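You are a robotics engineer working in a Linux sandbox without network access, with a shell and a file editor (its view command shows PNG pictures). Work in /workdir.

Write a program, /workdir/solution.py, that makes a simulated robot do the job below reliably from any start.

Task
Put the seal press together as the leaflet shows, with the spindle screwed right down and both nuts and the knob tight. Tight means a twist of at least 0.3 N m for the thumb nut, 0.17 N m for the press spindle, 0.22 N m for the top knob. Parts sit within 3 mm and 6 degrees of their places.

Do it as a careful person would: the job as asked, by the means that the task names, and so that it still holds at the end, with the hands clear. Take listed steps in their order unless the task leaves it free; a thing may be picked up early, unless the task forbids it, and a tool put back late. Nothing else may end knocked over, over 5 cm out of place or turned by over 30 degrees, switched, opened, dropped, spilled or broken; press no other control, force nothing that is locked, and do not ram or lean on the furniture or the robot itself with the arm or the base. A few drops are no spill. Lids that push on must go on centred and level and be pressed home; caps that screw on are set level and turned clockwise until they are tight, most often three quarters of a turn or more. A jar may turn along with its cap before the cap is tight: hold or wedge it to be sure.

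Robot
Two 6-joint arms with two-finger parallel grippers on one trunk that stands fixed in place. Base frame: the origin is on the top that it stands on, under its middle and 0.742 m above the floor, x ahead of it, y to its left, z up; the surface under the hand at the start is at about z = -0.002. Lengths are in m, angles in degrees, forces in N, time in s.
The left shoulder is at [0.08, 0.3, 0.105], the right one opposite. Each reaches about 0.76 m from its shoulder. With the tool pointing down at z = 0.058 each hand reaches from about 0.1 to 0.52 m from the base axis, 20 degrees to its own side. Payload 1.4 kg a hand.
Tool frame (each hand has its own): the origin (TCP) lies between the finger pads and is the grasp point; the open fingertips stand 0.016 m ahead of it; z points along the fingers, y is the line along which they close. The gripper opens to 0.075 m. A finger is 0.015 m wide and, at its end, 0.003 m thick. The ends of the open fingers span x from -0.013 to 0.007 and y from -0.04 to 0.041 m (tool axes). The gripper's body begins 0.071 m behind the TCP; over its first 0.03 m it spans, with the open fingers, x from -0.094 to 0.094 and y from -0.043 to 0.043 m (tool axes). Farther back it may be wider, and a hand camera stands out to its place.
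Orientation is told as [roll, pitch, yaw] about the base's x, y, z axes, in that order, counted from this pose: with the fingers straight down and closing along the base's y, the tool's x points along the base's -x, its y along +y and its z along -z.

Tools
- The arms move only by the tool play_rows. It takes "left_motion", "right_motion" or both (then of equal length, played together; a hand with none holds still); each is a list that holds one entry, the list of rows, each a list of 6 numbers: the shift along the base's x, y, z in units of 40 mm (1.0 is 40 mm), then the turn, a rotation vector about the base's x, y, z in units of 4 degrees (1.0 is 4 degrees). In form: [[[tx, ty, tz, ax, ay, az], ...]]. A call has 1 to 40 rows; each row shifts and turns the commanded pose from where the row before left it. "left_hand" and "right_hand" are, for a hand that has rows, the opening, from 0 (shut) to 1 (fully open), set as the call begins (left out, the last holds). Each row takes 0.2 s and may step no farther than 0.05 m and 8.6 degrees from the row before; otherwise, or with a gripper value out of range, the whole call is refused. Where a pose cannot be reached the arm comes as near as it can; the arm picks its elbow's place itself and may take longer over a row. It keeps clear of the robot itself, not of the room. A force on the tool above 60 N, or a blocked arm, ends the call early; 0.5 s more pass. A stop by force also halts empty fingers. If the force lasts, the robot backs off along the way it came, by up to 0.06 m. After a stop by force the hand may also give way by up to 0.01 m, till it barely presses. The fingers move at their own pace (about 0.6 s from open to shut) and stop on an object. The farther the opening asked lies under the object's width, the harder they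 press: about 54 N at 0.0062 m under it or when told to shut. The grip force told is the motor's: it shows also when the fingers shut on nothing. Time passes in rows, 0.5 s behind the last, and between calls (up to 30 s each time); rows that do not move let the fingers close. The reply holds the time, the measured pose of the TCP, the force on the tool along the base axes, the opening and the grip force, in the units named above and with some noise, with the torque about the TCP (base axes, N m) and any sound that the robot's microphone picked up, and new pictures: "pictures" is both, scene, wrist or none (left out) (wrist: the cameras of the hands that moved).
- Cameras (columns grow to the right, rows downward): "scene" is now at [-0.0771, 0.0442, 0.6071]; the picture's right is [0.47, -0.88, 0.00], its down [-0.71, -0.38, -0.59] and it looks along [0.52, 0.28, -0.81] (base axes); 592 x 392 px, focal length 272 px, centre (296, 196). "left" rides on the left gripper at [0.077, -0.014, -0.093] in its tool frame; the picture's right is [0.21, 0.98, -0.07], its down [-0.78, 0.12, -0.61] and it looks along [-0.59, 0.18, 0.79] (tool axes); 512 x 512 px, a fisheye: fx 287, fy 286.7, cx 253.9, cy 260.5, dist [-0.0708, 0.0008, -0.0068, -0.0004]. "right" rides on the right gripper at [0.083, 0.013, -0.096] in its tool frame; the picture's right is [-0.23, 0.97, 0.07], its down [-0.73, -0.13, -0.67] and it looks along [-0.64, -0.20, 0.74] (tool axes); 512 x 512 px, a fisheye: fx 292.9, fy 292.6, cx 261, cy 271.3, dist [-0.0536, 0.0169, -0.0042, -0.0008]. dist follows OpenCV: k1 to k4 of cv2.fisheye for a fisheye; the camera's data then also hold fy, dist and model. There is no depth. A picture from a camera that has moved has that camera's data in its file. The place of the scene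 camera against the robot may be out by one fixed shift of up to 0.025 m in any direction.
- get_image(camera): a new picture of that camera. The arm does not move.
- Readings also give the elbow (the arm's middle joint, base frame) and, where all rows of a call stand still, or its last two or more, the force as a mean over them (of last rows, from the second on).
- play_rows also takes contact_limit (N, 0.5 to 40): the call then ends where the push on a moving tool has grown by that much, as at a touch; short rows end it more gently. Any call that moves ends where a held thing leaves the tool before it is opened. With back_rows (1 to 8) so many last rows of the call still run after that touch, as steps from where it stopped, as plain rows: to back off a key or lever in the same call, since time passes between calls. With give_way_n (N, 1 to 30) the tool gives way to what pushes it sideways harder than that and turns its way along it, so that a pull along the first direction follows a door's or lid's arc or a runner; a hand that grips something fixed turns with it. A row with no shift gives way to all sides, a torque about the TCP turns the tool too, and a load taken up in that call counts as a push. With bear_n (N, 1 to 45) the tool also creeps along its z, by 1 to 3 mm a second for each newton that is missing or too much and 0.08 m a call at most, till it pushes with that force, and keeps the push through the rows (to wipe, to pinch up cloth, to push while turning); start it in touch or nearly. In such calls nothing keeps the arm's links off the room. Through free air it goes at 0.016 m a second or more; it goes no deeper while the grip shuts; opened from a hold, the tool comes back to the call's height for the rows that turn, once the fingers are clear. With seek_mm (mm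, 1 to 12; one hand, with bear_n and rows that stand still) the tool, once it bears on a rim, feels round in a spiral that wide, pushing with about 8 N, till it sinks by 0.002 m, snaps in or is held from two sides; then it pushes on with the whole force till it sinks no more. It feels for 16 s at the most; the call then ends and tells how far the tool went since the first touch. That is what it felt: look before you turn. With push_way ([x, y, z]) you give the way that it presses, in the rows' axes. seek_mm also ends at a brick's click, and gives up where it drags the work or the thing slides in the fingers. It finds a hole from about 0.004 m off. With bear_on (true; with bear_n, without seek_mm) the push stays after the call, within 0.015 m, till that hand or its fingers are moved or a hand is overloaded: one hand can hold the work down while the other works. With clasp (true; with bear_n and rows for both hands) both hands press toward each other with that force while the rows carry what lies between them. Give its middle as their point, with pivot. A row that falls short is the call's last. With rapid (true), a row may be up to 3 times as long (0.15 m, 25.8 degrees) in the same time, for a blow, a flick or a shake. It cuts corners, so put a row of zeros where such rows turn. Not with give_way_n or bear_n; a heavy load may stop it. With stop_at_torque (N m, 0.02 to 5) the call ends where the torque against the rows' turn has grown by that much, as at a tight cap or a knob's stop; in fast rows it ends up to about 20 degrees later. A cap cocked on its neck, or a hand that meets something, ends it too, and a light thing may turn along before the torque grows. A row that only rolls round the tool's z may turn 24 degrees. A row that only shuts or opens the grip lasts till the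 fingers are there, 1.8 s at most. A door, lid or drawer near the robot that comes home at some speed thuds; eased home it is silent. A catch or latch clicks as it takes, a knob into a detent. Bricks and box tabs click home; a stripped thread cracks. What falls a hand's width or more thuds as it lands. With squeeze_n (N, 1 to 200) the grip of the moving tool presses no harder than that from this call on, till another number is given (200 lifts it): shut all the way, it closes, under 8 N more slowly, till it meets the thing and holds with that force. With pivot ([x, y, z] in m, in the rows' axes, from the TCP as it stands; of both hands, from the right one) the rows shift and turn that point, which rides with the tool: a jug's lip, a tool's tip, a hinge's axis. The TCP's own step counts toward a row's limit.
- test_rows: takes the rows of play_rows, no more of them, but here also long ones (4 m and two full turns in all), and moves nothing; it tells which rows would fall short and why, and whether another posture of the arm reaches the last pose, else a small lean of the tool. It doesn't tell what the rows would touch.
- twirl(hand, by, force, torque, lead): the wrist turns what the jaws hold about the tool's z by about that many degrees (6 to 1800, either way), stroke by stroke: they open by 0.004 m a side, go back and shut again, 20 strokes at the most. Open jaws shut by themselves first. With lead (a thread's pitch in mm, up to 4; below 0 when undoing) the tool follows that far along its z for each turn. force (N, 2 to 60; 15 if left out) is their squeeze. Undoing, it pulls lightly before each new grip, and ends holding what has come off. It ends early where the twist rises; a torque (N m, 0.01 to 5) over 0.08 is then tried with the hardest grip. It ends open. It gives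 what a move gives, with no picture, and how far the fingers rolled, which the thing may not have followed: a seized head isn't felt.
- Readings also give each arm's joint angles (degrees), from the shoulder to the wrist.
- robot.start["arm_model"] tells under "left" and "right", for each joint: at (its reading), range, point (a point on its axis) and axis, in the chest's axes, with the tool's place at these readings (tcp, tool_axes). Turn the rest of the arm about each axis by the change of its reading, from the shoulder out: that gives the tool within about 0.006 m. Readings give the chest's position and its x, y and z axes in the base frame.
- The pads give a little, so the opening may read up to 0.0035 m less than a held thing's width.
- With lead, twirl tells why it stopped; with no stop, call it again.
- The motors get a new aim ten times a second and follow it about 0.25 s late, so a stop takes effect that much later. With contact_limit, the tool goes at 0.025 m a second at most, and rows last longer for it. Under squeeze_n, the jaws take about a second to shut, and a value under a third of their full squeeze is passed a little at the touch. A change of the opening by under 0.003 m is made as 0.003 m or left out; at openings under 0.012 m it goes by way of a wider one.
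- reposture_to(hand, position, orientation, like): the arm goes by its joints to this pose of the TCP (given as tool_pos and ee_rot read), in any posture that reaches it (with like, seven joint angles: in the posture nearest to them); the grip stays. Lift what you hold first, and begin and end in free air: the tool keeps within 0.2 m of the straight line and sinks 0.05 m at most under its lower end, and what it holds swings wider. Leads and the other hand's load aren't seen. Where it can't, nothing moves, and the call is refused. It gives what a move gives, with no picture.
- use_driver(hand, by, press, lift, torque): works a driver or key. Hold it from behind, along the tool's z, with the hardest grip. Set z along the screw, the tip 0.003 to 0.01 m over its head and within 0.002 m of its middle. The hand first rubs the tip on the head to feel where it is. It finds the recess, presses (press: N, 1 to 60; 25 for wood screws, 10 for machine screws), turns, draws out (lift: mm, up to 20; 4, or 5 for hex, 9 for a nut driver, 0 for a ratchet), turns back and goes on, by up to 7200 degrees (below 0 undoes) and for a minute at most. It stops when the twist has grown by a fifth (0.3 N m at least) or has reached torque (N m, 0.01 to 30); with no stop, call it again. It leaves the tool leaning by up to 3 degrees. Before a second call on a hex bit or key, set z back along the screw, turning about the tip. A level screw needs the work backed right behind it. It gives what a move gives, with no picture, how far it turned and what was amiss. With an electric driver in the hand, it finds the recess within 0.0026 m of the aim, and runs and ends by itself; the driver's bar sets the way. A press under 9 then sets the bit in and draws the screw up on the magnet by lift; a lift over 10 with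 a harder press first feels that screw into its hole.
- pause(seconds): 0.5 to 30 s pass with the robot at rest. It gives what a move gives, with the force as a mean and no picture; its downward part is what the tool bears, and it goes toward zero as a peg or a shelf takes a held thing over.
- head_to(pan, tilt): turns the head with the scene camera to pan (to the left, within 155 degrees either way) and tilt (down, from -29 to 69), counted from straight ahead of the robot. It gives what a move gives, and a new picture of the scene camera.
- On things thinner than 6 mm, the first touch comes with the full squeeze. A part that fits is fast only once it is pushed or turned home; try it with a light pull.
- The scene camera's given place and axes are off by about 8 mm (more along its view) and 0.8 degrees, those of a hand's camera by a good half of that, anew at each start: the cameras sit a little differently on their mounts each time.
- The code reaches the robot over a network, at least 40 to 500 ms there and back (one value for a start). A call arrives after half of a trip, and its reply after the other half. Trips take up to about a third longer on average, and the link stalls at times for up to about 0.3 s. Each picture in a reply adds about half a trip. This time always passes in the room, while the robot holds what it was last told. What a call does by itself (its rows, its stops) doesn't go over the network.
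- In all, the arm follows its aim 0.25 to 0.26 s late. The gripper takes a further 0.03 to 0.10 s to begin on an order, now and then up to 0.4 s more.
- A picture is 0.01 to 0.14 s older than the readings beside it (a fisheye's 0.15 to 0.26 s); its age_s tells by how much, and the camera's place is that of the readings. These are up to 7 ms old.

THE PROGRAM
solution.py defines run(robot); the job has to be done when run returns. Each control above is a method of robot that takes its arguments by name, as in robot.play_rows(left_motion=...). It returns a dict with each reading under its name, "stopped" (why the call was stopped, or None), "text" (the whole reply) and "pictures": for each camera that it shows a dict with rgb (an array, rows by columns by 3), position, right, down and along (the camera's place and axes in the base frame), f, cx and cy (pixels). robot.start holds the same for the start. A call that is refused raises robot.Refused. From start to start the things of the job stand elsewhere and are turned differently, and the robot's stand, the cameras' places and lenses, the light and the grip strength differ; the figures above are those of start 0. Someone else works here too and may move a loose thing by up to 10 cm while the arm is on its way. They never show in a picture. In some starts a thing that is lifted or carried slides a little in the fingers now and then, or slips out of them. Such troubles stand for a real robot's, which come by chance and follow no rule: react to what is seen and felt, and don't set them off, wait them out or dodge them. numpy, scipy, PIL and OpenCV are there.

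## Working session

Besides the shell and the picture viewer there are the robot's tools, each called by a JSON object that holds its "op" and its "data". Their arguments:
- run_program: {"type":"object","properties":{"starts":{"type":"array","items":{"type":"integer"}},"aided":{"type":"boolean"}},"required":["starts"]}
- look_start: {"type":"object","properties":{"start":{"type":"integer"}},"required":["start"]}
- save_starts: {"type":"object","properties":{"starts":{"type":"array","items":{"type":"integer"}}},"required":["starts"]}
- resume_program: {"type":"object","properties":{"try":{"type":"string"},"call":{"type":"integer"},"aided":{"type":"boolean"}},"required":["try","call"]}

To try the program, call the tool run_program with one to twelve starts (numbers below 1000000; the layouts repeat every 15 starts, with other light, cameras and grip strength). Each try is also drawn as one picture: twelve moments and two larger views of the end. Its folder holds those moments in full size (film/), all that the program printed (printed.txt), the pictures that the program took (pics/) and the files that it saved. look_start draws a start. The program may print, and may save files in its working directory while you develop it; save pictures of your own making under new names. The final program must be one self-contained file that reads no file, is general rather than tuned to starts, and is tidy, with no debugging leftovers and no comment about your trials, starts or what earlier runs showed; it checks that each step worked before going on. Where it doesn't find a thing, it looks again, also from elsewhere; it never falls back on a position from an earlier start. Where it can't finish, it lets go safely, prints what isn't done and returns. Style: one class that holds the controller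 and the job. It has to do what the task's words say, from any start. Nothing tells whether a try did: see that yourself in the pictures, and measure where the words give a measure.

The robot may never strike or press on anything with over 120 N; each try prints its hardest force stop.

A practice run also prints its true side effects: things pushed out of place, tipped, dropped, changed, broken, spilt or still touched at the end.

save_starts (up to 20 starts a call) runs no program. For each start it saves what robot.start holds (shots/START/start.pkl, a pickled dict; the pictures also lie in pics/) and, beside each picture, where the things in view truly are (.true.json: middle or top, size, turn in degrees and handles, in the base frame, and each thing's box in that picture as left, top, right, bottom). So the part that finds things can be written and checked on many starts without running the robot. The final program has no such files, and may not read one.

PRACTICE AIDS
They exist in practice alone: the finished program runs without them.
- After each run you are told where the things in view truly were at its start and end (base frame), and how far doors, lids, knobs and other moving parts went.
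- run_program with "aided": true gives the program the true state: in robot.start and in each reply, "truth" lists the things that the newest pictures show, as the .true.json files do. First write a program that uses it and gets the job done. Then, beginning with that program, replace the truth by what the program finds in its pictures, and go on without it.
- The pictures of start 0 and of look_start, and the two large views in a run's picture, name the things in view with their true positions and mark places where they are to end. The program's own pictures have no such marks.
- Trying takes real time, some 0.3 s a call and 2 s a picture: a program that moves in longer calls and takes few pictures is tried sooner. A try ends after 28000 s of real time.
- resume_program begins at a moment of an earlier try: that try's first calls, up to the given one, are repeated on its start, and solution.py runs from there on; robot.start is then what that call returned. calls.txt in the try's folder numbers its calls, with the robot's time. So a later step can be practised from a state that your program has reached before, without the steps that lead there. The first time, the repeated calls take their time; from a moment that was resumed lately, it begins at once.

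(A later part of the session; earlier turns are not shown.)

```bash
cd /workdir && cat src/50_core.py
```

```text
# ---------------------------------------------------------------- the controller and the job

class SealPress:
    """Trouble that a step can't get over is raised as RuntimeError."""

    def __init__(self, robot):
        self.robot, self.reply = robot, robot.start
        self.mean, self.doubt = np.zeros(0), np.zeros((0, 0))
        self.size_slot, self.table_slot = self.unknown([0.05], 1), self.unknown([0.006], -0.003)
        self.head = Record(shift=self.unknown([0.014] * 3), mount=self.unknown([0.008, 0.008, 0.012] + [0.8 * DEG] * 3))
        self.arms = [self.new_arm(hand) for hand in HANDS]
        *self.kit, self.stand_in = (Record(kind=kind, slot=self.unknown(np.zeros(6)), rest=None, found=False, fitted=False,
                                           fallen=False, upended=False, trail=[]) for kind in (*KIT, None))
        self.base, self.worker = self.kit[0], None
        self.done, self.snags, self.backdrop, self.furniture = [], [], [], list(NECK)
        for arm in self.arms:
            x, y = arm.foot[:2] / MM
            self.furniture += [box("robot", 76, 204, -20, 22, x, y, 20), lathe("robot", [(48, 0), (48, 70)], x, y, 12),
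                               lathe("robot", [(62, 70), (62, 145)], x, y, 12)]

    # ------------------------------------------------------------ the estimate (an iterated Kalman filter)

    def unknown(self, spread, value=0):
        slot = slice(len(self.mean), len(self.mean) + len(spread))
        self.mean, self.doubt = np.pad(self.mean, (0, len(spread))), np.pad(self.doubt, (0, len(spread)))
        self.forget(slot, spread)
        self.mean[slot] = value
        return slot

    def forget(self, slot, spread, kept=0.0):
        self.mean[slot] *= kept
        self.doubt[slot] *= kept
        self.doubt[:, slot] *= kept
        self.doubt[slot, slot] += (1 - kept ** 2) * np.diag(np.square(spread))

    def linearise(self, function):
        values = function(self.mean + np.eye(len(self.mean) + 1, len(self.mean), -1) * 1e-6)
        return values[0], (values[1:] - values[0]).T / 1e-6

    def learn(self, miss, noise, gate=np.inf):
        """Takes in that miss(state) is zero within the noise, unless that is too unlikely."""
        before = self.mean
        for _ in range(3):
            value, slopes = self.linearise(miss)
            value = value + slopes @ (before - self.mean)
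            expected = slopes @ self.doubt @ slopes.T + noise
            gain = np.linalg.solve(expected, slopes @ self.doubt).T
            self.mean = before - gain @ value
        self.surprise = value @ np.linalg.solve(expected, value)
        if self.surprise > gate:
            self.mean = before
            return False
        rest = np.eye(len(before)) - gain @ slopes
        self.doubt = rest @ self.doubt @ rest.T + gain @ noise @ gain.T
        return True

    @property
    def size(self):
        return self.mean[self.size_slot][0]

    @property
    def mm(self):
        """One millimetre of the shapes, at the size of this kit."""
        return self.size * MM

    @property
    def things(self):
        """All that has been seen. A thing that isn't found any more counts as lying where it last was."""
        return [thing for thing in self.kit if thing.rest is not None]

    def the(self, kind):
        return self.kit[KIT.index(kind)]

    def new_arm(self, hand):
        told = told_tool(self.reply, hand)
        foot = np.array(self.reply["chest position"]) + [*self.reply["arm_model"][hand]["point"][0][:2], 0]
        joints = solve_joints(shift(*-foot) @ told)
        arm = Record(hand=hand, foot=foot, joints=joints, aim=joints, side=np.zeros(6), held=None, width=FULL_OPENING,
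                     lens=inverse(told) @ told_camera(self.reply["pictures"][hand]), lessons=0,
                     parking=PARKING * [np.sign(foot[1]), 1, 1, 1, 1, 1],
                     offset=self.unknown(np.array([0.7, 1, 1, 5, 1.5, 1.5]) * DEG), shift=self.unknown([0.03] * 3),
                     give=self.unknown(np.array([0, 0.08, 0.15, 0.5, 1, 0]) * DEG, np.array([0, 0.07, 0.2, 0.7, 1.5, 0]) * DEG),
                     play=self.unknown([0.07 * DEG] * 6), drift=self.unknown([0.12 * DEG] * 6),
                     mount=self.unknown([0.004] * 3 + [0.45 * DEG] * 3))
        home = skeleton(HOME)[-1][:3, 3] + foot
        self.learn(lambda state: self.tool(arm, HOME, state)[..., :3, 3] - home, np.eye(3) * 0.005 ** 2)
        return arm

    def joint_errors(self, arm, joints, state):
        return (state[..., arm.offset] + state[..., arm.drift] + state[..., arm.give] * weight_torques(joints)
                - state[..., arm.play] * arm.side)

    def links(self, arm, joints, state):
        foot = pose(position=arm.foot + state[..., arm.shift])
        return [foot @ frame for frame in skeleton(joints + self.joint_errors(arm, joints, state))]

    def tool(self, arm, joints=None, state=None):
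        """Where the tool truly is when the joints read so."""
        return self.links(arm, arm.joints if joints is None else joints, self.mean if state is None else state)[-1]

    def posture(self, arm, tool):
        """What the joints have to read for the tool truly to be there."""
        joints = solve_joints(shift(*-arm.foot - self.mean[arm.shift]) @ tool)
        return joints - self.joint_errors(arm, joints - self.mean[arm.offset], self.mean)

    def nearest_posture(self, arm, tool):
        """The same within the joints' ranges: the tool leans, if it must, rather than miss its place."""
        leans = np.outer(np.arange(29) ** 2 * 0.04 * DEG, (1, -1)).ravel()
        axis = turn(Z, heading(tool[:3, 3] - arm.foot))[:3, 1]
        options = self.posture(arm, pose((turn(axis, leans) @ tool)[:, :3, :3], tool[:3, 3]))
        allowed = options.clip(*LIMITS)
        return allowed[(np.abs(allowed - options)[:, 1:4].sum(1) + 0.1 * np.abs(leans)).argmin()]

    def camera(self, picture, state=None):
        state, arm = self.mean if state is None else state, picture["arm"]
        if arm is None:
            return pose(position=state[..., self.head.shift]) @ nudge(told_camera(picture), state[..., self.head.mount])
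        return nudge(self.tool(arm, picture["joints"], state) @ arm.lens, state[..., arm.mount])

    def support(self, thing, state):
        """The frame that a thing moves with: a hand's, the base's or the table's."""
        for arm in self.arms:
            if arm.held is thing:
                return self.tool(arm, state=state)
        return self.place(self.base, state) if thing.fitted else shift(z=state[..., self.table_slot][..., 0])

    def place(self, thing, state=None):
        state = self.mean if state is None else state
        return self.support(thing, state) @ nudge(thing.rest, state[..., thing.slot])

    def expect(self, thing, place, spread):
        """From now on the thing is thought to be there, give or take spread (mm and degrees, in its support's axes)."""
        thing.rest = inverse(self.support(thing, self.mean)) @ place
        self.forget(thing.slot, np.zeros(6))
        back, pivot = thing.rest[:3, :3].T, Z * MIDDLES[thing.kind]
        steps = np.block([[back, np.cross(pivot, back.T).T], [0 * back, back]]) * spread * ([MM] * 3 + [DEG] * 3)
        self.doubt[thing.slot, thing.slot] = steps @ steps.T

    def middle(self, thing):
        return carry(self.place(thing), Z * MIDDLES[thing.kind] * self.size)

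    def solids(self, things):
        return [part for thing in things for part in moved(SHAPES[thing.kind], self.place(thing), self.size)]

    def leaflet_and_wall(self):
        return self.backdrop and moved(self.backdrop, self.place(self.base))

    # ------------------------------------------------------------ looking

    def fingers(self, arm):
        return [part for side, shape in FINGERS.items() for part in moved(shape, shift(y=side * arm.width / 2))]

    def limbs(self, arm, joints):
        frames = self.links(arm, joints, self.mean)
        return [part for link, shape in LIMBS.items() for part in moved(shape, frames[link])]

    def develop(self, shot, arm=None):
        """A picture, brightened if it is dim, with its linear light and the mask of what the lens and the hand leave free."""
        rgb = cv2.convertScaleAbs(shot["rgb"], alpha=130 / np.clip(np.percentile(shot["rgb"].mean(2), 70), 80, 130))
        light = cv2.GaussianBlur((rgb / np.float32(160)) ** 2.2, (0, 0), 0.7)
        picture = dict(shot, rgb=rgb, arm=arm, light=light, joints=arm and arm.joints)
        picture["lit"] = np.pad(np.ones(np.subtract(light.shape[:2], 6), np.uint8), 3)
        if arm:
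            rim = turn(Z, np.arange(90) * 4 * DEG) @ turn(Y, 63 * DEG)
            picture["lit"] &= cv2.fillConvexPoly(0 * picture["lit"], project(picture, rim[:, :3, 2]).astype(np.int32), 1)
        picture["free"] = picture["lit"].copy()
        for other in self.arms:
            shape = moved(self.fingers(arm) + PALM, self.tool(arm)) if other is arm else self.limbs(other, other.joints)
            blot(picture["free"], picture, shape, inverse(self.camera(picture)))
        return picture

    def look(self, arm):
        self.follow(arm, [arm.aim], pictures="wrist")
        return self.develop(self.reply["pictures"][arm.hand], arm)

    def sight_fingers(self, picture):
        """Learns how the camera sits on the hand."""
        arm = picture["arm"]

        def view(state):
            return inverse(nudge(arm.lens, state[..., arm.mount]))
        fit = self.match(picture, self.fingers(arm), view, picture["lit"])
        if fit and fit.score > 0.55:
            self.learn(lambda state: gap(fit.frame, view(state)), self.fit_noise(fit, 0.004) * 3, 40)

    def match(self, picture, shape, view, free, around=()):
        """The best fit of a shape near where view(state) expects it in the camera's axes."""
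        frame = prior = view(self.mean)
        slopes = self.linearise(lambda state: gap(prior, view(state)))[1]
        doubt = slopes @ self.doubt @ slopes.T + np.diag(np.square([0.3 * MM] * 3 + [0.15 * DEG] * 3))
        marks, random = outline(shape, inverse(prior)[:3, 3], around), np.random.default_rng(0)
        edges = find_edges(picture, marks, prior, 2, free)
        if edges is None:
            return None
        blur = np.sqrt(np.percentile(((edges.slopes @ doubt) * edges.slopes).sum(1), 80))
        shares, reaches = ((2, 0.4, 0.1), (8, 5, 3)) if blur > 4 else ((2,), (4, 3))
        for share in shares:
            steps = random.multivariate_normal(np.zeros(6), share * doubt, int(np.clip(share * blur ** 2 / 2, 3 * len(shares), 60)))
            steps[0] = 0
            fits = [fit_outline(picture, marks, nudge(frame, step), prior, 4 * doubt, reaches, free) for step in steps]
            if not any(fits):
                return None
            frame = max(filter(None, fits), key=lambda fit: fit.support.sum() * fit.score).frame
            marks = outline(shape, inverse(frame)[:3, 3], around)
        return fit_outline(picture, marks, frame, prior, 9 * doubt, (3, 2, 2), free)

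    @staticmethod
    def fit_noise(fit, size_error):
        sight = inverse(fit.frame)[:3, 3] * size_error
        noise = 2 * np.linalg.inv(fit.knowledge + np.eye(6)) + np.diag(np.square([0.1 * MM] * 3 + [0.05 * DEG] * 3))
        noise[:3, :3] += np.outer(sight, sight)
        return noise

    def view_of(self, thing, picture):
        """For a state, the pose in the camera's axes that a thing of size 1 would need to look like this one."""
        return lambda state: rescaled(inverse(self.camera(picture, state)) @ self.place(thing, state), 1 / state[..., self.size_slot])

    def take_in(self, thing, picture, fit):
        view, noise = self.view_of(thing, picture), self.fit_noise(fit, 0.008 if thing.kind in ROUND else 0.002)
        return self.learn(lambda state: gap(fit.frame, view(state)), noise, 40)

    def trace(self, thing, picture):
        """The fit of a thing's outline near where it is expected, or None if it is hidden."""
        others = self.solids(other for other in self.kit if other.found and other is not thing) + self.leaflet_and_wall()
        around = moved(others, rescaled(inverse(self.place(thing)), 1 / self.size), 1 / self.size)
        fit = self.match(picture, SHAPES[thing.kind], self.view_of(thing, picture), picture["free"], around)
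        return fit if fit and fit.shown > 0.3 and fit.length.sum() > (40 if picture["arm"] else 20) else None

    def sight(self, thing, picture, least=None):
        """Looks for a thing where it is expected and learns from it. Tells whether it is there, or None if it is hidden."""
        fit = self.trace(thing, picture)
        return fit and bool(fit.score > (least or 0.8 * CLEAR[thing.kind])) and self.take_in(thing, picture, fit)

    def sight_parts(self, picture, reach=0.3):
        """Sights what lies near the camera. A loose thing that isn't at its place no longer counts as found."""
        eye, held = self.camera(picture)[:3, 3], picture["arm"] and picture["arm"].held
        for thing in self.kit[1:]:
            if thing.found and thing is not held and norm(self.middle(thing) - eye) < reach:
                thing.found = self.sight(thing, picture) is not False or thing.fitted

    def sight_all(self, picture, reach=0.3):
        if norm(self.middle(self.base) - self.camera(picture)[:3, 3]) < reach + 0.15:
            self.sight(self.base, picture)
        self.sight_parts(picture, reach)

    # ------------------------------------------------------------ moving

    def call(self, name, **arguments):
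        try:
            self.reply = getattr(self.robot, name)(**arguments)
        except self.robot.Refused as refusal:
            raise RuntimeError(f"the robot refused a call ({refusal})") from refusal
        for arm in self.arms:
            joints = solve_joints(shift(*-arm.foot) @ told_tool(self.reply, arm.hand)) - PLAY * arm.side
            if norm(joints - arm.joints) > 0.1 * DEG:
                self.forget(arm.drift, [0.12 * DEG] * 6, 0.85 * np.exp(-norm(joints - arm.joints)))
            arm.joints, arm.width = joints, self.reply[arm.hand + "_grip_width"]

    def follow(self, arm, path, opening=None, **options):
        """Plays one row for each posture. A joint that turns back is sent across its dead band at once."""
        aims = [arm.aim + DEAD_BAND * arm.side]
        for joints in path:
            arm.side = np.clip(arm.side + (joints - arm.aim) / (0.04 * DEG), -1, 1)
            arm.aim = joints
            aims.append(joints + DEAD_BAND * arm.side)
        tools = skeleton(np.array(aims))[-1]
        turns = Rotation.from_matrix((tools[1:] @ inverse(tools[:-1]))[:, :3, :3]).as_rotvec()
        rows = []
        for row in np.c_[np.diff(tools[:, :3, 3], axis=0) / 0.04, turns / (4 * DEG)]:
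            count = int(max(norm(row[:3]) / 1.24, norm(row[3:]) / 2.14) / (3 if options.get("rapid") else 1)) + 1
            rows += [(row / count).tolist()] * count
        if opening is not None:
            options[arm.hand + "_hand"] = float(np.clip(opening / FULL_OPENING, 0, 1))
        for first in range(0, len(rows), 40):
            self.call("play_rows", **{arm.hand + "_motion": [rows[first:first + 40]]}, **options)
            if self.reply["stopped"]:
                arm.aim = arm.joints
                return False
        return True

    def line(self, arm, goal, stride=0.3):
        """Postures along the straight way from the present aim to a pose of the tool."""
        start = self.tool(arm, arm.aim)
        tools = nudge(start, np.linspace(0, 1, 7)[1:, None] * gap(start, goal))
        return spread_rows([arm.aim, *(self.nearest_posture(arm, tool) for tool in tools)], stride)

    def glide(self, arm, path, opening=None, rows=40):
        """Follows a path that ought to be free, so many rows at a time. If the hand meets something, it backs off."""
        path = np.vstack([arm.aim, path])
        for first in range(1, len(path), rows):
            stop = None if self.follow(arm, path[first:first + rows], opening) else self.reply["stopped"]
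            if norm(self.reply[arm.hand + "_force"]) > BLOCKED:
                stop = "met something"
                self.follow(arm, spread_rows([arm.aim, path[max(norm(path - arm.joints).argmin() - 2, 0)]], 0.4))
            if stop:
                raise RuntimeError(f"the {arm.hand} arm {stop}")
        arm.aim = arm.joints

    def close_in(self, arm, goal):
        self.glide(arm, self.line(arm, goal, 0.13), rows=2)

    def move_by(self, arm, way):
        self.glide(arm, self.line(arm, shift(*way) @ self.tool(arm)))

    def grip(self, arm, opening, squeeze=200):
        self.follow(arm, [arm.aim], opening, squeeze_n=squeeze)

    def body(self, arm, path, width):
        """Beads that cover the arm at each posture, and their radii."""
        frames = self.links(arm, np.asarray(path), self.mean)
        finger_beads = FINGER_BEADS + [0, width / 2, 0, 0]
        lens = nudge(arm.lens, self.mean[arm.mount]) @ shift(z=-0.008)
        groups = {**ARM_BEADS, 6: np.vstack([HAND_BEADS, finger_beads, finger_beads * [1, -1, 1, 1], [*lens[:3, 3], 0.019]])}
        return (np.concatenate([carry(frames[link], group[:, :3]) for link, group in groups.items()], 1),
                np.concatenate([group[:, 3] for group in groups.values()]))

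    def obstacles(self, arm, *spared):
        """The solids that an arm has to keep off while the other is parked; the table is the last."""
        things = (thing for thing in self.things if not any(thing is free for free in (arm.held, *spared)))
        other = self.other(arm)
        return [*self.furniture, *self.leaflet_and_wall(), *self.limbs(other, other.parking), *self.solids(things),
                *moved(TABLE, shift(z=self.mean[self.table_slot][0]))]

    def other(self, arm):
        return self.arms[arm is self.arms[0]]

    def clearance(self, arm, path, obstacles, width=None):
        points, radii = self.body(arm, path, arm.width if width is None else width)
        if arm.held:
            load = np.vstack([part.points[::9] for part in self.solids([arm.held])])
            load = carry(self.tool(arm, np.asarray(path)) @ inverse(self.tool(arm)), load)
            points, radii = np.concatenate([points, load], 1), np.pad(radii, (0, load.shape[1]))
        return room_between(points, radii, obstacles)

    def travel(self, arm, goal, opening=None):
        """Goes to a posture by the shortest of some ways that keeps well clear of everything."""
        if goal is not arm.parking:
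            self.park(self.other(arm))
        start, obstacles, width = arm.aim, self.obstacles(arm), max(arm.width, opening or 0)
        routes = [[start, goal]]
        for height, radius in product((0.24, 0.3, 0.36, 0.42), (0.5, 0.36, 0.27, 0.18)):
            first, second = hoist(start, height, radius), hoist(goal, height, radius)
            routes += [[start, *stops, goal] for stops in ([first], [second], [first, second])
                       if joint_room(np.array(stops)).min() > -DEG]
        best, best_spare = None, -np.inf
        for route in sorted(routes, key=lambda route: norm(np.diff(route, axis=0)[:, :4]).sum()):
            path = np.vstack([start, spread_rows(route, 0.35)])
            room = self.clearance(arm, path, obstacles, width)
            along = np.arange(len(path)) * 0.002
            wanted = np.minimum(0.025, np.minimum(0.7 * room[0] + along, 0.7 * room[-1] + along[::-1]))
            spare = (room - wanted)[1:].min()
            if spare > best_spare:
                best, best_spare = route, spare
            if spare >= 0:
                break
        if best_spare < -0.02:
            raise RuntimeError("no clear way for the arm")
        stride, rows = (0.25, 2) if best_spare < 0 or min(room[[0, -1]]) < 0.004 else (0.7 if arm.held else 1, 40)
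        self.glide(arm, spread_rows(best, stride), opening, rows)
        if np.abs(arm.joints - goal).max() > 4 * DEG:
            self.glide(arm, spread_rows([arm.aim, goal], 0.4))

    def park(self, arm):
        if np.abs(arm.joints - arm.parking).max() > 6 * DEG:
            self.travel(arm, arm.parking)

    def settle(self, arm, goal, way=-Z):
        """Goes to a pose nearby so that every joint ends ready to move on along way, without slack."""
        behind = 0.8 * min(way @ (self.tool(arm) - goal)[:3, 3], 0)
        abreast, joints, onward = (self.nearest_posture(arm, shift(*along * way) @ goal) for along in (behind, 0, 0.01))
        side = np.where(np.abs(onward - joints) > 0.1 * DEG, np.sign(onward - joints), np.where(arm.side < 0, -1, 1))
        back = joints - side * 1.5 * DEAD_BAND
        corners = [arm.aim, abreast, back] if behind < -0.008 else [arm.aim, back]
        self.glide(arm, np.clip([*spread_rows(corners, 0.2), back, (back + joints) / 2, joints], *LIMITS))
```

```bash
cd /workdir && cat src/60_find.py; cat tools/dev.py
```

```text
    # ------------------------------------------------------------ finding things

    def unexplained(self, picture):
        """The mask of what is neither the robot nor a thing already found, and the mask of the table in that."""
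        mask, eye, backdrop = picture["free"].copy(), self.camera(picture), self.leaflet_and_wall()
        blot(mask, picture, self.furniture, inverse(eye), 2)
        table = blot(mask, picture, self.solids(thing for thing in self.kit if thing.found), inverse(eye), 1).copy()
        rows, columns = np.nonzero(table)
        ways = sight_lines(picture, np.c_[columns, rows]) @ eye[:3, :3].T
        points = eye[:3, 3] - ways * eye[2, 3] / np.minimum(ways[:, 2:], -1e-3)
        table[rows, columns] = self.within(points, 0.85) & (room_between(points[:, None], 0, backdrop[1:]) > 0)
        return mask, blot(table, picture, backdrop[:1], inverse(eye), 2)

    def within(self, points, reach):
        return (np.min([norm(points[:, :2] - arm.foot[:2]) for arm in self.arms], 0) < reach) & (points[:, 0] > -0.12)

    def resting(self, kind, face, points, spins, slope=0):
        """Poses of a thing that lies on that face with its middle over these points."""
        rest = rescaled(tipped(kind, face, slope), self.size)
        height = self.mean[self.table_slot][0] - min(part.corners[:, 2].min() for part in moved(SHAPES[kind], rest, self.size))
        height += 5.5 * self.mm * (kind == "spindle" and face == 0)
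        if kind != "base":
            on_base = (np.abs(carry(inverse(self.place(self.base)), points)[:, :2]) < np.array([110, 45]) * self.mm).all(1)
            height = height + 14.7 * self.mm * on_base
        return shift(points[:, 0], points[:, 1], height) @ turn(Z, spins) @ rest

    def guesses(self, kind, face, slope, picture, maps, points):
        """The few places among these points where the colours look most like that thing, each with the points tested."""
        lean, on_side = tipped(kind, face, slope), bool(face % 180 or slope)
        core, probes = ({paint: carry(inverse(lean), tops) for paint, tops in top_points(moved(SHAPES[kind], lean), *extent).items()}
                        for extent in ((0.04 if kind == "base" else 0.021, 10), (0.2, 48)))

        def score(marks, spots, spin):
            frames = inverse(self.camera(picture)) @ self.resting(kind, face, spots, spin, slope)
            return paint_shares(picture, maps, marks, rescaled(frames, 1 / self.size)).prod(0) ** (1 / len(marks))
        likely = points[np.argsort(-score(core, points, 0))[:1000]]
        spins = [0] if kind in ROUND and not on_side else np.arange(0, 180 * (1 + on_side), 7.5) * DEG
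        scores = np.array([score(probes, likely, spin) for spin in spins])
        for _ in range(4):
            spin, index = np.unravel_index(scores.argmax(), scores.shape)
            for flip in (0, np.pi)[:(scores[spin, index] > 0.3) * (1 + on_side)]:
                yield self.resting(kind, face, likely[[index]], spins[spin] + flip, slope)[0], probes
            scores[:, norm(likely - likely[index]) < 0.025] = 0

    def judge(self, kind, picture, maps, free, place, probes):
        """How strongly the picture shows such a thing near that place (0 if it doesn't), with the place and the fit."""
        self.stand_in.kind = kind
        askew = 6 if is_leaning(kind, place) else 1.5
        self.expect(self.stand_in, place, (5, 5, 1.5 + askew, askew, askew, 12 if kind in ROUND else 6))
        view, own = self.view_of(self.stand_in, picture), np.zeros(len(self.mean), bool)
        own[self.stand_in.slot] = own[self.size_slot] = True
        fit = self.match(picture, SHAPES[kind], lambda state: view(np.where(own, state, self.mean)), free)
        if fit is None or fit.shown < 0.6 or fit.length.sum() < 20:
            return 0, place, fit
        fit.colours = paint_shares(picture, maps, probes, fit.frame[None])[1:, 0]
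        spare = fit.score - CLEAR[kind] - (abs(place[2, 2]) < 0.9 and kind != "spindle") * 9 / fit.length.sum()
        merit = (spare + 0.25) * fit.shown * fit.length.sum() * norm(fit.frame[:3, 3]) * np.sqrt(fit.colours.mean())
        return merit * (spare > 0 and fit.colours.min() > 0.22), place, fit

    def discover(self, picture, things):
        """Looks for these things in a picture: anywhere, or round where they last were."""
        (free, table), eye = self.unexplained(picture), self.camera(picture)
        if table.sum() < 2000:
            return
        maps = paint_maps(picture, table, 0.08 * picture["f"] / eye[2, 3])
        grid = np.array(list(product(np.arange(-0.1, 0.85, 0.004), np.arange(-0.9, 0.9, 0.004), [0.01])))
        near = norm(grid - eye[:3, 3]) < max(2.2 * eye[2, 3] - 0.12, 0.33)
        grid = grid[near & self.within(grid, 0.75 if self.base.found else 0.47)]
        hints = cv2.dilate(np.max([maps[paint] for paint in PAINTS if paint != "polish"], 0) * table, np.ones((5, 5)))
        pixels = project(picture, carry(inverse(eye), grid)).round().astype(int).clip(0, np.subtract(free.shape[::-1], 1))
        hints = hints[pixels[:, 1], pixels[:, 0]]
        points = grid[np.argsort(-hints)[:min(np.count_nonzero(hints > 0.25), 20000)]]
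        for thing in things:
            merit, place, fit = 0, None, None
            faces = FACES[thing.kind] if thing.fallen or thing.kind in ROUND else (0,)
            for slope, face in product((0, 30) if thing.fallen and thing.kind in HEIGHTS else (0,), faces):
                mask, spots = table, points if thing.rest is None else points[norm(points - self.middle(thing)) < 0.15]
                if (thing.kind, face) == ("spindle", 0):  # it stands only in its block
                    mask, spots = picture["free"], np.array([self.middle(block) for block in self.things if block.kind == "block"])
                elif slope:  # it leans on the press
                    mask, spots = picture["free"], grid[norm(grid - self.middle(self.base)) < 0.16]
                shown = {paint: np.where(free if paint == "hole" else mask, values, 0.25) for paint, values in maps.items()}
                for guess in self.guesses(thing.kind, face or 180 * thing.upended, slope, picture, shown, spots) if len(spots) else ():
                    trial = self.judge(thing.kind, picture, shown, free | mask, *guess)
                    if trial[0] > merit:
                        merit, place, fit = trial
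            if merit:
                self.welcome(thing, place, picture, fit)
                table &= blot(free, picture, self.solids([thing]), inverse(self.camera(picture)), 1)

    def welcome(self, thing, place, picture, fit):
        """Takes a thing as found, and gives up smaller ones that were only a piece of it."""
        for askew in [0] if thing is self.base else [1.5, 12][int(is_leaning(thing.kind, place)):1 + thing.fallen]:
            if not thing.found:
                self.expect(thing, place, (60, 60, askew, askew, askew, 20))
                thing.found = self.take_in(thing, picture, fit)
        for other in self.things:
            if (KIT.index(other.kind) > KIT.index(thing.kind) and not other.fitted
                    and room_between(self.middle(other)[None, None], 0, self.solids([thing]))[0] < 0.003):
                other.found, other.rest = False, None

    def review(self, picture):
        self.sight_all(picture, 0.3 if picture["arm"] else 2)
        if not all(thing.found for thing in self.kit):
            self.discover(picture, [thing for thing in self.kit if not thing.found])

    # ------------------------------------------------------------ viewpoints

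    def overview(self, pan):
        for arm in self.arms:
            self.park(arm)
        self.call("head_to", pan=pan, tilt=53)
        return self.develop(self.reply["pictures"]["scene"])

    def view(self, arm, point, height, roll=0, tilt=0):
        """A picture of a point from about that height above it, with the hand turned about so."""
        bearing = heading(point - arm.foot)
        rolls, tilts, backs, ups = np.array(list(product(np.arange(-100, 101, 25) * DEG, np.arange(0, 46, 15) * DEG,
                                                         (-0.1, -0.04, 0, 0.05, 0.1, 0.2), (0, 0.04)))).T
        frames = shift(*point) @ shift(z=height + ups) @ turn(Z, bearing) @ shift(-backs)
        tools = frames @ turn(Y, -tilts) @ turn(Z, rolls) @ DOWN
        postures = self.posture(arm, tools)
        sights = unit(carry(inverse(tools), [point])[:, 0] - arm.lens[:3, 3])
        cost = (np.abs(rolls - roll) + np.abs(tilts - tilt) + 4 * np.abs(backs) + 5 * ups
                + 8 * np.maximum(norm(sights - unit(np.array([-0.3, 0, 1]))) - 0.2, 0))
        cost[joint_room(postures) < 2 * DEG] = np.inf
        order = np.argsort(cost)[:min(100, np.isfinite(cost).sum())]
        margin = 0.02 if arm.lessons > 2 else 0.035
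        clear = order[self.clearance(arm, postures[order], self.obstacles(arm), FULL_OPENING) > margin] if len(order) else []
        if not len(clear):
            raise RuntimeError("there is no place to look from")
        self.travel(arm, postures[clear[0]], None if arm.held else FULL_OPENING)
        return self.look(arm)

    def arm_for(self, point):
        """The working arm, unless the point is much nearer to the other and far from it."""
        return min(self.arms, key=lambda arm: max(norm((point - arm.foot)[:2]), 0.64 * (arm is not self.worker)))

    def train(self, arm):
        """Learns an arm's errors from five good views of the base."""
        for roll, tilt in ((0, 0), (-75, 0), (-50, 30), (25, 30), (75, 0), (25, 0), (-25, 15), (50, 15), (-50, 0), (0, 30)):
            if arm.lessons < 5:
                picture = self.view(arm, self.middle(self.base), 0.16, roll * DEG, tilt * DEG)
                self.sight_fingers(picture)
                if self.sight(self.base, picture):
                    self.sight_parts(picture)
                    arm.lessons += 1
        if arm.lessons < 3:
            raise RuntimeError(f"the {arm.hand} hand's camera does not show the base")

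    def lookouts(self, hint):
        """Pictures from more and more places, beginning round a point."""
        spots = [carry(shift(*arm.foot[:2]) @ turn(Z, bearing * DEG), X * radius)
                 for arm, radius, bearing in product(self.arms, (0.2, 0.52), (-45, 0, 45))]
        for count, point in enumerate([hint, *sorted(spots, key=lambda spot: norm(spot - hint))]):
            if count % 4 == 1:
                yield self.overview((0, 20, -20)[count // 4])
            with suppress(RuntimeError):
                yield self.view(self.arm_for(point), point, 0.16, (0, 50, -50)[count % 3] * DEG)

    def survey(self):
        """Finds the base, the leaflet and the loose things, and gets to know the arm that is nearer to the base."""
        for pan in (0, 25, -25, 0):
            picture = self.overview(pan)
            self.discover(picture, [self.base])
            if self.base.found:
                break
            self.base.rest = None
        else:
            raise RuntimeError("the base of the press is not to be seen")
        self.place_leaflet(picture)
        self.discover(picture, self.kit[1:])
        self.worker = min(self.arms, key=lambda arm: norm(arm.foot - self.middle(self.base)))
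        self.train(self.worker)
        self.place_leaflet(picture)
        pictures = self.lookouts(self.tool(self.worker, self.worker.parking)[:3, 3] * [1, 1, 0])
        while len(self.things) < len(self.kit) and (picture := next(pictures, None)):
            self.review(picture)

    def place_leaflet(self, picture):
        """Finds the leaflet, and takes the room behind it as walled off."""
        base = self.place(self.base)
        facing = turn(Z, np.pi * (base[:2, 1] @ (base - self.camera(picture))[:2, 3] < 0))
        front, width = find_leaflet(picture, inverse(self.camera(picture)) @ base @ facing)
        corners = [(x, y, z) for x in (-500, 500) for y, z in ((0, 0), (0, 15), (360, 632), (460, 0))]
        wall = box("wall", 4000, 2000, -100, 1500, 0, 1000 + (front[1, 3] + 0.45 * width) / MM, 500)
        self.backdrop = moved([solid("paper", corners, 40)], facing @ front, width) + moved([wall], facing)

    def locate(self, thing):
        """Finds a loose part, and looks at it from close by till two pictures in a row agree on how it lies."""
        pictures = self.lookouts(self.middle(self.base if thing.rest is None else thing) * [1, 1, 0])
        for attempt in range(24):
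            if thing.found or attempt == 0 and thing.rest is not None:
                place, known, thing.found = self.place(thing), thing.found, False
                arm = self.arm_for(self.middle(thing))
                self.train(arm)
                picture = self.view(arm, self.middle(thing), 0.09, (0, 50, -50)[attempt % 3] * DEG)
                self.review(picture)
                thing.found = thing.found or thing.rest is not None and bool(self.sight(thing, picture, CLEAR[thing.kind]))
                if known and thing.found and (norm((self.place(thing) - place)[:3, 2:].T) < (0.4, 0.04)).all():
                    return
            if not thing.found and (picture := next(pictures, None)):
                for other in self.kit:
                    if attempt and (other is thing or (thing.kind, other.kind) == ("spindle", "block")):
                        other.found, other.rest = False, None
                self.review(picture)
        raise RuntimeError(f"the {thing.kind} is not to be found")


# ================================================================ development only
import glob, json, os, pickle, sys, time, traceback
cv2.setNumThreads(1)
np.set_printoptions(suppress=True, linewidth=200, precision=2)
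NAMES = {"counter die": "die", "spring sleeve": "sleeve", "die plate": "plate", "press bridge": "bridge", "thumb nut": "nut",
         "press spindle": "spindle", "fly arm": "fly arm", "top knob": "knob", "spindle block": "block"}
U6 = np.array([MM] * 3 + [DEG] * 3)


def shelve(index, reply):
    os.makedirs("my", exist_ok=True)
    for camera, p in reply["pictures"].items():
        if "rgb" in p:
            p["file"] = os.path.abspath(f"my/{index}_{camera}.png")
            cv2.imwrite(p["file"], p.pop("rgb")[..., ::-1])


class Dev(SealPress):
    out, log, depth = None, [], 0

    def say(self, *a):
        text = " ".join(map(str, a))
        text = text if "\n" in text else " ".join(text.replace("[ ", "[").replace(" ]", "]").replace(", ", " ").split()).replace("[ ", "[")
        print(f"[{len(Dev.log)} {self.reply.get('time', 0):.0f}s]" + " " * Dev.depth, text, file=Dev.out or sys.stdout, flush=True)

    def call(self, name, **k):
        if Dev.out and Dev.log:
            shelve(len(Dev.log), Dev.log[-1][2])
        super().call(name, **k)
        r = self.reply
        Dev.log.append((name, k, r))
        if r["stopped"]:
            self.say("STOPPED", name, r["stopped"])
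        extra = [l for l in r["text"].split("\n") if l.split(":")[0] not in self.robot.start["text"] and "joints allow" not in l and "mean force" not in l and l != r["stopped"] and "stops so far" not in l]
        if extra:
            self.say("TEXT", extra)
        if os.path.exists("/workdir/STOP"):
            raise KeyboardInterrupt

    def truth_of(self, thing):
        T = [t for t in self.reply.get("truth") or [] if NAMES.get(t["name"]) == thing.kind]
        if not T:
            return ""
        top = max(p.corners[:, 2].max() for p in SHAPES[thing.kind]) * self.size
        c = carry(self.place(thing), [0, 0, top / 2])
        t = min(T, key=lambda t: norm(t["centre"] - c))
        return f"err {((c - t['centre']) / MM).round(1)} true {t['centre']} yaw {t['yaw']} tilt {t['tilt']}"

    def match(self, picture, shape, view, free, around=()):
        self.last_prior = view(self.mean)
        self.last_fit = super().match(picture, shape, view, free, around)
        return self.last_fit

    def sight_fingers(self, picture):
        super().sight_fingers(picture)
        self.say("fingers", self.last_fit and round(self.last_fit.score, 2), round(self.surprise), self.mean[picture["arm"].mount] / U6)

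    def sight(self, thing, picture, *a, **k):
        self.surprise, self.last_fit = -1, None
        ok = super().sight(thing, picture, *a, **k)
        f = self.last_fit
        if f is not None:
            held = any(a.held is thing for a in self.arms)
            self.note(thing, picture, f, ok)
            self.say("see", thing.kind, "held" * held, "OK" if ok else "no", f"sc {f.score:.2f} sh {f.shown:.2f} len {f.length.sum():.0f} d {norm(f.frame[:3, 3]):.2f} chi {self.surprise:.0f}",
                     (gap(self.last_prior, f.frame) / U6).round(1), self.truth_of(thing))
        return ok

    def note(self, thing, picture, f, ok):
        self.reply.setdefault("fits", []).append(dict(
            kind=thing.kind, ok=ok, frame=f.frame, prior=self.last_prior, score=f.score, pixels=f.pixels.astype(np.float32), support=(f.support / f.length).astype(np.float32),
            held=any(a.held is thing for a in self.arms), size=self.size, fitted=thing.fitted, camera=picture["arm"].hand if picture["arm"] else "scene", eye=self.camera(picture),
            free=cv2.imencode(".png", picture["free"])[1],
            around=[(o.kind, rescaled(inverse(self.place(thing)) @ self.place(o), 1 / self.size)) for o in self.things if o is not thing and o.found]))

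    def status(self, thing, label=""):
        arm = self.worker
        T = inverse(self.place(self.base)) @ self.place(thing)
        self.say(label, f"w {arm.width / MM:.1f} F {self.reply[arm.hand + '_force']} M {self.reply[arm.hand + '_ft_torque']}",
                 f"part {(T[:3, 3] / self.mm).round(1)} lag {((arm.aim - arm.joints) / DEG).round(1)} roll {arm.joints[5] / DEG:.0f}", self.truth_of(thing).split("true")[-1])

    def report(self):
        m = self.mean
        B = self.place(self.base)
        self.say("k", round(self.size, 4), "table", m[self.table_slot] / MM, "base", B[:3, 3] / MM, round(heading(B[:, 0]) / DEG, 2))
        for a in self.arms:
            if a.lessons:
                self.say(a.hand, "off", m[a.offset] / DEG, "shift", m[a.shift] / MM, "give", m[a.give][1:5] / DEG, "play", m[a.play] / DEG, "mount", m[a.mount] / U6)

    def mark(self, label, prefix="mark"):
        if not Dev.out:
            return
        state = {k: v for k, v in self.__dict__.items() if k not in ("robot", "reply", "last_fit")}
        key = (self.reply["time"], self.reply["left_tool_pos"], self.reply["right_tool_pos"])
        pickle.dump((key, state), open(f"{prefix}_{len(Dev.log):04d}_{label}.pkl", "wb"))
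        prefix == "mark" and self.say("=== MARK", label, f"cpu {time.process_time():.0f} wall {time.time() - Dev.t0:.0f}")

    def resume(self):
        r = self.robot.start
        best = []
        for p in glob.glob("/workdir/runs/*_start%s/mark_*.pkl" % os.getcwd().split("start")[-1]):
            key, state = pickle.load(open(p, "rb"))
            best.append((abs(key[0] - r["time"]) * 1e-4 + norm(np.r_[key[1], key[2]] - np.r_[r["left_tool_pos"], r["right_tool_pos"]]), p))
        e, p = min(best)
        self.say("resumed", p, e)
        self.__dict__.update(pickle.load(open(p, "rb"))[1])
        for t in self.kit:
            t.__dict__.setdefault("fallen", not t.found)
            t.__dict__.setdefault("trail", []), t.__dict__.setdefault("upended", False)
        self.__dict__.setdefault("snags", [])
        return p

    def step(self, kind, x):
        self.mark(kind.replace(" ", ""))
        self.report()
        if len(self.done) >= OPT.get("steps", 99):
            raise KeyboardInterrupt
        return super().step(kind, x)

    def judge(self, kind, picture, *a):
        merit, place, fit = super().judge(kind, picture, *a)
        if fit is not None and hasattr(fit, "colours") and fit.score > 0.45:
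            self.say("see cand", kind, f"face {np.arccos(place[2, 2].clip(-1, 1)) / DEG:.0f} m {merit:.2f} sc {fit.score:.2f} col {fit.colours.min():.2f} sh {fit.shown:.2f} len {fit.length.sum():.0f}", (place[:3, 3] / MM).round())
        return merit, place, fit

    def welcome(self, thing, place, picture, fit):
        super().welcome(thing, place, picture, fit)
        self.note(thing, picture, fit, thing.found)
        self.say("FOUND", thing.kind, thing.found, f"face {np.arccos(place[2, 2].clip(-1, 1)) / DEG:.0f} sc {fit.score:.2f} col {fit.colours.min():.2f} len {fit.length.sum():.0f} chi {self.surprise:.0f}", (self.middle(thing) / MM).round(), self.truth_of(thing))

    def discover(self, picture, things):
        self.mark("look", "look")
        super().discover(picture, things)
        if not all(t.found for t in things):
            self.say("not found", [t.kind for t in things if not t.found])

    def recover(self):
        self.say("!!! TROUBLE", sys.exc_info()[1], "@", ">".join(f.name for f in traceback.extract_tb(sys.exc_info()[2]) if f.name != "outer"))
        super().recover()
        self.mark("recovered")


def traced(name):
    inner = getattr(Dev, name)

    def outer(self, *a, **k):
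        def short(v):
            if isinstance(v, Record):
                return getattr(v, "hand", None) or getattr(v, "kind", "rec")
            if isinstance(v, np.ndarray):
                return str((v[:3, 3] / MM).round(1)) if v.shape == (4, 4) else str((v / DEG).round()) if v.shape == (6,) else str(v.round(3)) if v.size < 6 else f"arr{v.shape}"
            if isinstance(v, (list, tuple)):
                return "(" + ",".join(map(short, v[:4])) + ")"
            return "pic" if isinstance(v, dict) else f"{v:.4f}" if isinstance(v, float) else "fn" if callable(v) else str(v)
        self.say(">", name, *map(short, a), *(f"{n}={short(v)}" for n, v in k.items()))
        Dev.depth += 1
        try:
            result = inner(self, *a, **k)
        finally:
            Dev.depth -= 1
        arm = next((v for v in a if isinstance(v, Record) and hasattr(v, "hand")), self.worker)
        info = ""
        if arm:
            info = f"w {arm.width / MM:.1f} F {self.reply[arm.hand + '_force']} M {self.reply[arm.hand + '_ft_torque']} tcp {(self.tool(arm)[:3, 3] / MM).round(1)}"
            if arm.held:
                T = inverse(self.place(self.base)) @ self.place(arm.held)
                info += f" part {(T[:3, 3] / self.mm).round(1)} tilt {(T[:2, 2] / DEG).round(1)} yaw {heading(T[:, 0]) / DEG:.1f}"
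        thing = arm and (arm.held or next((v for v in a if isinstance(v, Record) and hasattr(v, "kind")), None))
        self.say("<", name, short(result), info, self.truth_of(thing).split("true")[-1] if thing else "")
        return result
    setattr(Dev, name, outer)


OPT = {}
exec(open("/workdir/tools/opt.py").read())
for _name in OPT.get("trace", "").split():
    if hasattr(Dev, _name):
        traced(_name)


def run(robot):
    Dev.out, Dev.t0 = open("dev.txt", "w"), time.time()
    job = Dev.__new__(Dev)
    job.robot, job.reply = robot, robot.start
    try:
        if robot.start["time"] > 1:
            job.resume()
        else:
            job.__init__(robot)
        if "experiment" in OPT:
            OPT["experiment"](job)
        else:
            job.work()
    except BaseException:
        job.say(traceback.format_exc())
        print(traceback.format_exc()[-300:])
    job.mark("end")
    for index, (name, k, r) in enumerate([("start", {}, robot.start)] + Dev.log):
        shelve(index, r)
    pickle.dump([("start", {}, robot.start)] + Dev.log, open("log.pkl", "wb"))
```

```bash
cd /workdir && grep -n '.\{121,\}' src/*.py | sed 's/^src\///' 
```

```text
20_shapes.py:60:    "base": [box("green", 219.8, 89.6, 0.7, 14.7), disc("steel", 27.9, 21.9, sides=36), disc("green", 20.7, 22, sides=36),
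20_shapes.py:67:              lathe("brass", [(19.8, 0), (19.8, 14.2)]), *(disc("hole", 7.8, z, x) for x in POSTS for z in (14.2, 28.3))],
20_shapes.py:70:    "nut": [lathe("brass", [(13.5, 5.3), (14.2, 6), (14.2, 15.3), (13.5, 16)], sides=32), lathe("brass", [(8, 0), (8, 5.3)]),
20_shapes.py:77:    "knob": [lathe("black", [(10, 10.6), (14.4, 11.8), (14.4, 23), (13.4, 24.6), (6, 28)]), lathe("black", [(9.8, 0), (9.8, 10.6)])],
35_detect.py:48:    return np.array([sample(maps[paint], project(picture, carry(frames, points))).mean(1) for paint, points in probes.items()])
40_arm.py:4:BONES = (((0, 0, 0), Z), ((0.02, 0, 0), Y), ((0, 0, 0.264), Y), ((-0.06, 0, 0.245), Y), ((0, 0, 0.074), -X), ((0, 0, 0), Z))
45_parts.py:27:CLEAR = {**dict.fromkeys(KIT, 0.7), "spindle": 0.52, "block": 0.6, "bridge": 0.62, "plate": 0.66}  # how much outline has to show
45_parts.py:37:    """The pose of a thing, from its middle, that has tipped over that far. Long things roll about their length, and slope
50_core.py:13:        *self.kit, self.stand_in = (Record(kind=kind, slot=self.unknown(np.zeros(6)), rest=None, found=False, fitted=False,
50_core.py:83:                     give=self.unknown(np.array([0, 0.08, 0.15, 0.5, 1, 0]) * DEG, np.array([0, 0.07, 0.2, 0.7, 1.5, 0]) * DEG),
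50_core.py:159:        """A picture, brightened if it is dim, with its linear light and the mask of what the lens and the hand leave free."""
50_core.py:166:            picture["lit"] &= cv2.fillConvexPoly(0 * picture["lit"], project(picture, rim[:, :3, 2]).astype(np.int32), 1)
50_core.py:199:            steps = random.multivariate_normal(np.zeros(6), share * doubt, int(np.clip(share * blur ** 2 / 2, 3 * len(shares), 60)))
50_core.py:217:        return lambda state: rescaled(inverse(self.camera(picture, state)) @ self.place(thing, state), 1 / state[..., self.size_slot])
50_core.py:225:        others = self.solids(other for other in self.kit if other.found and other is not thing) + self.leaflet_and_wall()
50_core.py:231:        """Looks for a thing where it is expected and learns from it. Tells whether it is there, or None if it is hidden."""
50_core.py:314:        groups = {**ARM_BEADS, 6: np.vstack([HAND_BEADS, finger_beads, finger_beads * [1, -1, 1, 1], [*lens[:3, 3], 0.019]])}
60_find.py:21:        height = self.mean[self.table_slot][0] - min(part.corners[:, 2].min() for part in moved(SHAPES[kind], rest, self.size))
60_find.py:24:            on_base = (np.abs(carry(inverse(self.place(self.base)), points)[:, :2]) < np.array([110, 45]) * self.mm).all(1)
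60_find.py:29:        """The few places among these points where the colours look most like that thing, each with the points tested."""
60_find.py:31:        core, probes = ({paint: carry(inverse(lean), tops) for paint, tops in top_points(moved(SHAPES[kind], lean), *extent).items()}
60_find.py:71:        pixels = project(picture, carry(inverse(eye), grid)).round().astype(int).clip(0, np.subtract(free.shape[::-1], 1))
60_find.py:80:                    mask, spots = picture["free"], np.array([self.middle(block) for block in self.things if block.kind == "block"])
60_find.py:83:                shown = {paint: np.where(free if paint == "hole" else mask, values, 0.25) for paint, values in maps.items()}
60_find.py:84:                for guess in self.guesses(thing.kind, face or 180 * thing.upended, slope, picture, shown, spots) if len(spots) else ():
60_find.py:130:        clear = order[self.clearance(arm, postures[order], self.obstacles(arm), FULL_OPENING) > margin] if len(order) else []
60_find.py:142:        for roll, tilt in ((0, 0), (-75, 0), (-50, 30), (25, 30), (75, 0), (25, 0), (-25, 15), (50, 15), (-50, 0), (0, 30)):
60_find.py:200:                thing.found = thing.found or thing.rest is not None and bool(self.sight(thing, picture, CLEAR[thing.kind]))
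70_job.py:11:        """The grasps that come from above on a part at that place, with level jaws, and their tilts against its axis."""
70_job.py:17:            grasps = shift(z=HEIGHTS[kind] / 2 * self.mm) @ turn(X, -np.sign(up[1]) * np.pi / 2) @ shift(z=0.005 - MIDDLES[kind]) @ grasps
70_job.py:19:        good = (grasps[:, :3, 2] @ up < -np.cos(STEEPEST)) & (np.abs(grasps[:, :3, 1] @ up) < (0.2 if kind in ROUND else 0.72))
70_job.py:24:        return (HEIGHTS[thing.kind] if thing.kind in HEIGHTS and abs(grasp[2, 1]) > 0.7 else PARTS[thing.kind].width) * self.mm
70_job.py:27:        """A cost for each pose at which to grip or let go, coming from that far off. Poses that led to trouble cost more."""
70_job.py:39:            cost[good] += np.where(room_between(points, radii + np.minimum(radii - 0.0025, 0.004), [table]) > 0, 0, np.inf)
70_job.py:66:        cost = self.rate(arm, tools, Z * ((part.gates[0] - part.seat) * self.mm + 0.01), part.width * self.mm + 0.01, thing)
70_job.py:77:        cost = self.rate_grasps(self.worker, thing, place, grasps) + np.where(np.abs(tilts) < 70 * DEG, np.abs(tilts) / (8 * DEG), np.inf)
70_job.py:92:        self.travel(arm, self.nearest_posture(arm, shift(*lift) @ self.place(thing) @ grasp), part.width * self.mm + 0.014)
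70_job.py:110:        self.expect(thing, self.tool(arm) @ pose(rotation, carry(hold, pivot) * [1, 0, 1] - rotation @ pivot), np.zeros(6))
70_job.py:156:        good = (np.abs(np.hypot(*spots) - 0.22) < 0.1) & (np.abs(working - 0.33) < 0.14) & (own < 0.52) & (places[:, 0, 3] > 0.08)
70_job.py:163:        """Where to let go of a part for it to come to rest at these places: a little askew, if the hand leans too far."""
70_job.py:166:        return shift(z=0.003) @ tools @ turn(Y, np.clip(np.clip(lean, -45 * DEG, 36 * DEG) - lean, -14 * DEG, 14 * DEG)) @ inverse(grasp)
70_job.py:185:        """An arm, a grasp and a place on the table that bring a part nearer to being taken for fitting, if there are any."""
70_job.py:199:            aims = [(FACES[thing.kind][min(quarters, len(FACES[thing.kind]) - 1)], lambda goal: self.turning(thing, goal))]
70_job.py:201:            cost = self.rate_grasps(arm, thing, place, grasps) + np.arccos(-0.999 * (place @ grasps)[:, 2, 2]) / (15 * DEG)
70_job.py:211:        """How the working arm can get a long part from its side or its back onto its foot, if there is room for it: poses
70_job.py:218:            places = place @ edge @ turn(X, -np.sign(place[2, 1]) * np.linspace(0, np.arccos(place[2, 2]) - 37 * DEG, 6)) @ inverse(edge)
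70_job.py:223:            along, up = np.r_[60, 60, 78 - 138 * np.sin(arc)] * self.mm, np.r_[0, rest + 160 * self.mm * np.cos([0, *arc])]
70_job.py:228:                places = frame @ shift(along, 0, up)[2:] @ turn(Y, np.minimum(np.pi / 2 - arc, 55 * DEG)) @ shift(0.06, 0, -MIDDLES[kind])
70_job.py:232:        cost = self.rate(arm, np.vstack(tools), 0.005 * Z, self.span(thing, inverse(place) @ tools[0, 0]) + 0.004, thing)
70_job.py:233:        cost = cost.reshape(len(tools), -1).max(1) + self.rate_grasps(arm, thing, place, inverse(place) @ tools[:, 0]) + 3 * tools[:, 0, 2, 2]
70_job.py:245:            self.glide(arm, spread_rows([arm.aim, *(self.nearest_posture(arm, tool) for tool in aside @ tools)], 0.3), rows=3)
70_job.py:276:        tools = np.vstack([place @ shift(end * self.mm) @ self.grasps(thing.kind, place)[0] for end in ENDS[thing.kind]])
70_job.py:305:        for index, _ in self.slides(arm, thing, [(push / (1 + abs(end)), end * push @ level[:, 1] / 0.09) for end, push in pushes]):
70_job.py:311:        """Pushes a part over the table, with the fingers as a fork, to a better place, and tells whether that could be done."""
70_job.py:313:            np.array([-120, -60, -25, 0, 25, 60, 120]) * DEG, np.array([8, 22, 35, 45, 55]) * DEG, np.arange(4) * np.pi / 2,
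70_job.py:318:                tools = (shift(*tips[:, :2].T, self.mean[self.table_slot][0] + heights) @ turn(Z, leans) @ turn(Y, -tilts)
70_job.py:321:                cost = self.rate(arm, tools, 0.045 * Z, FORK) + 3 * tilts + 2 * np.abs(np.sin(rolls)) + 100 * heights + 30 * backs
70_job.py:324:                        cost[good] += self.rate(arm, (shift(*share * pushes.T) @ tools)[good], 0.045 * Z * (share == 1), FORK, thing)
70_job.py:433:        moves = shift(size * np.cos(phase), size * np.sin(phase)) @ centre @ turn(Z, twist * np.sin(phase)) @ inverse(centre)
70_job.py:467:        seat = seats[np.minimum(self.rate_seats(thing, seats, self.hold(arm)), self.rate_seats(thing, seats, grasp) + 10).argmin()]
70_job.py:502:        """The angles, falling, through which that pose of the tool can be turned about a part, with so many mm and degrees to spare."""
70_job.py:505:        room = room_between(*self.body(arm, postures, PARTS[thing.kind].width * self.mm + 0.012), self.obstacles(arm, thing))
70_job.py:506:        bad = (joint_room(postures) < margin * DEG) | (room < margin * MM) | (norm(np.gradient(postures, axis=0)) > 15 * DEG)
70_job.py:511:        return self.follow(arm, spread_rows([arm.aim, *self.arc(arm, thing, tool, angles)], stride), rapid=True, **options)
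70_job.py:529:            angles = max(self.sweep(arm, thing, tool), self.sweep(arm, thing, tool, -2)[:-3], key=lambda angles: np.sum(angles < 0))
70_job.py:545:        options = [(tool, self.sweep(arm, thing, tool), tilt) for tool, tilt in zip(upright @ self.grasp(thing.kind, spins, tilts), tilts)]
70_job.py:612:        maps, probes = paint_maps(picture, self.unexplained(picture)[1], 120), {paint: top_points(SHAPES[thing.kind], 0.2, 48)[paint]}
70_job.py:650:                    self.close_in(arm, shift(z=max(0.12 * self.size * (norm(spot[:2, 3]) < 0.08) - spot[2, 3], 0.02)) @ self.tool(arm))
70_job.py:652:                        for place in self.places_for(arm, thing, self.free_places(arm, thing, face), grasp)[:1] if arm.held else ():
70_job.py:666:                     key=lambda thing: 1 if thing.rest is None else norm(self.middle(thing) - self.middle(self.base))), x)
```

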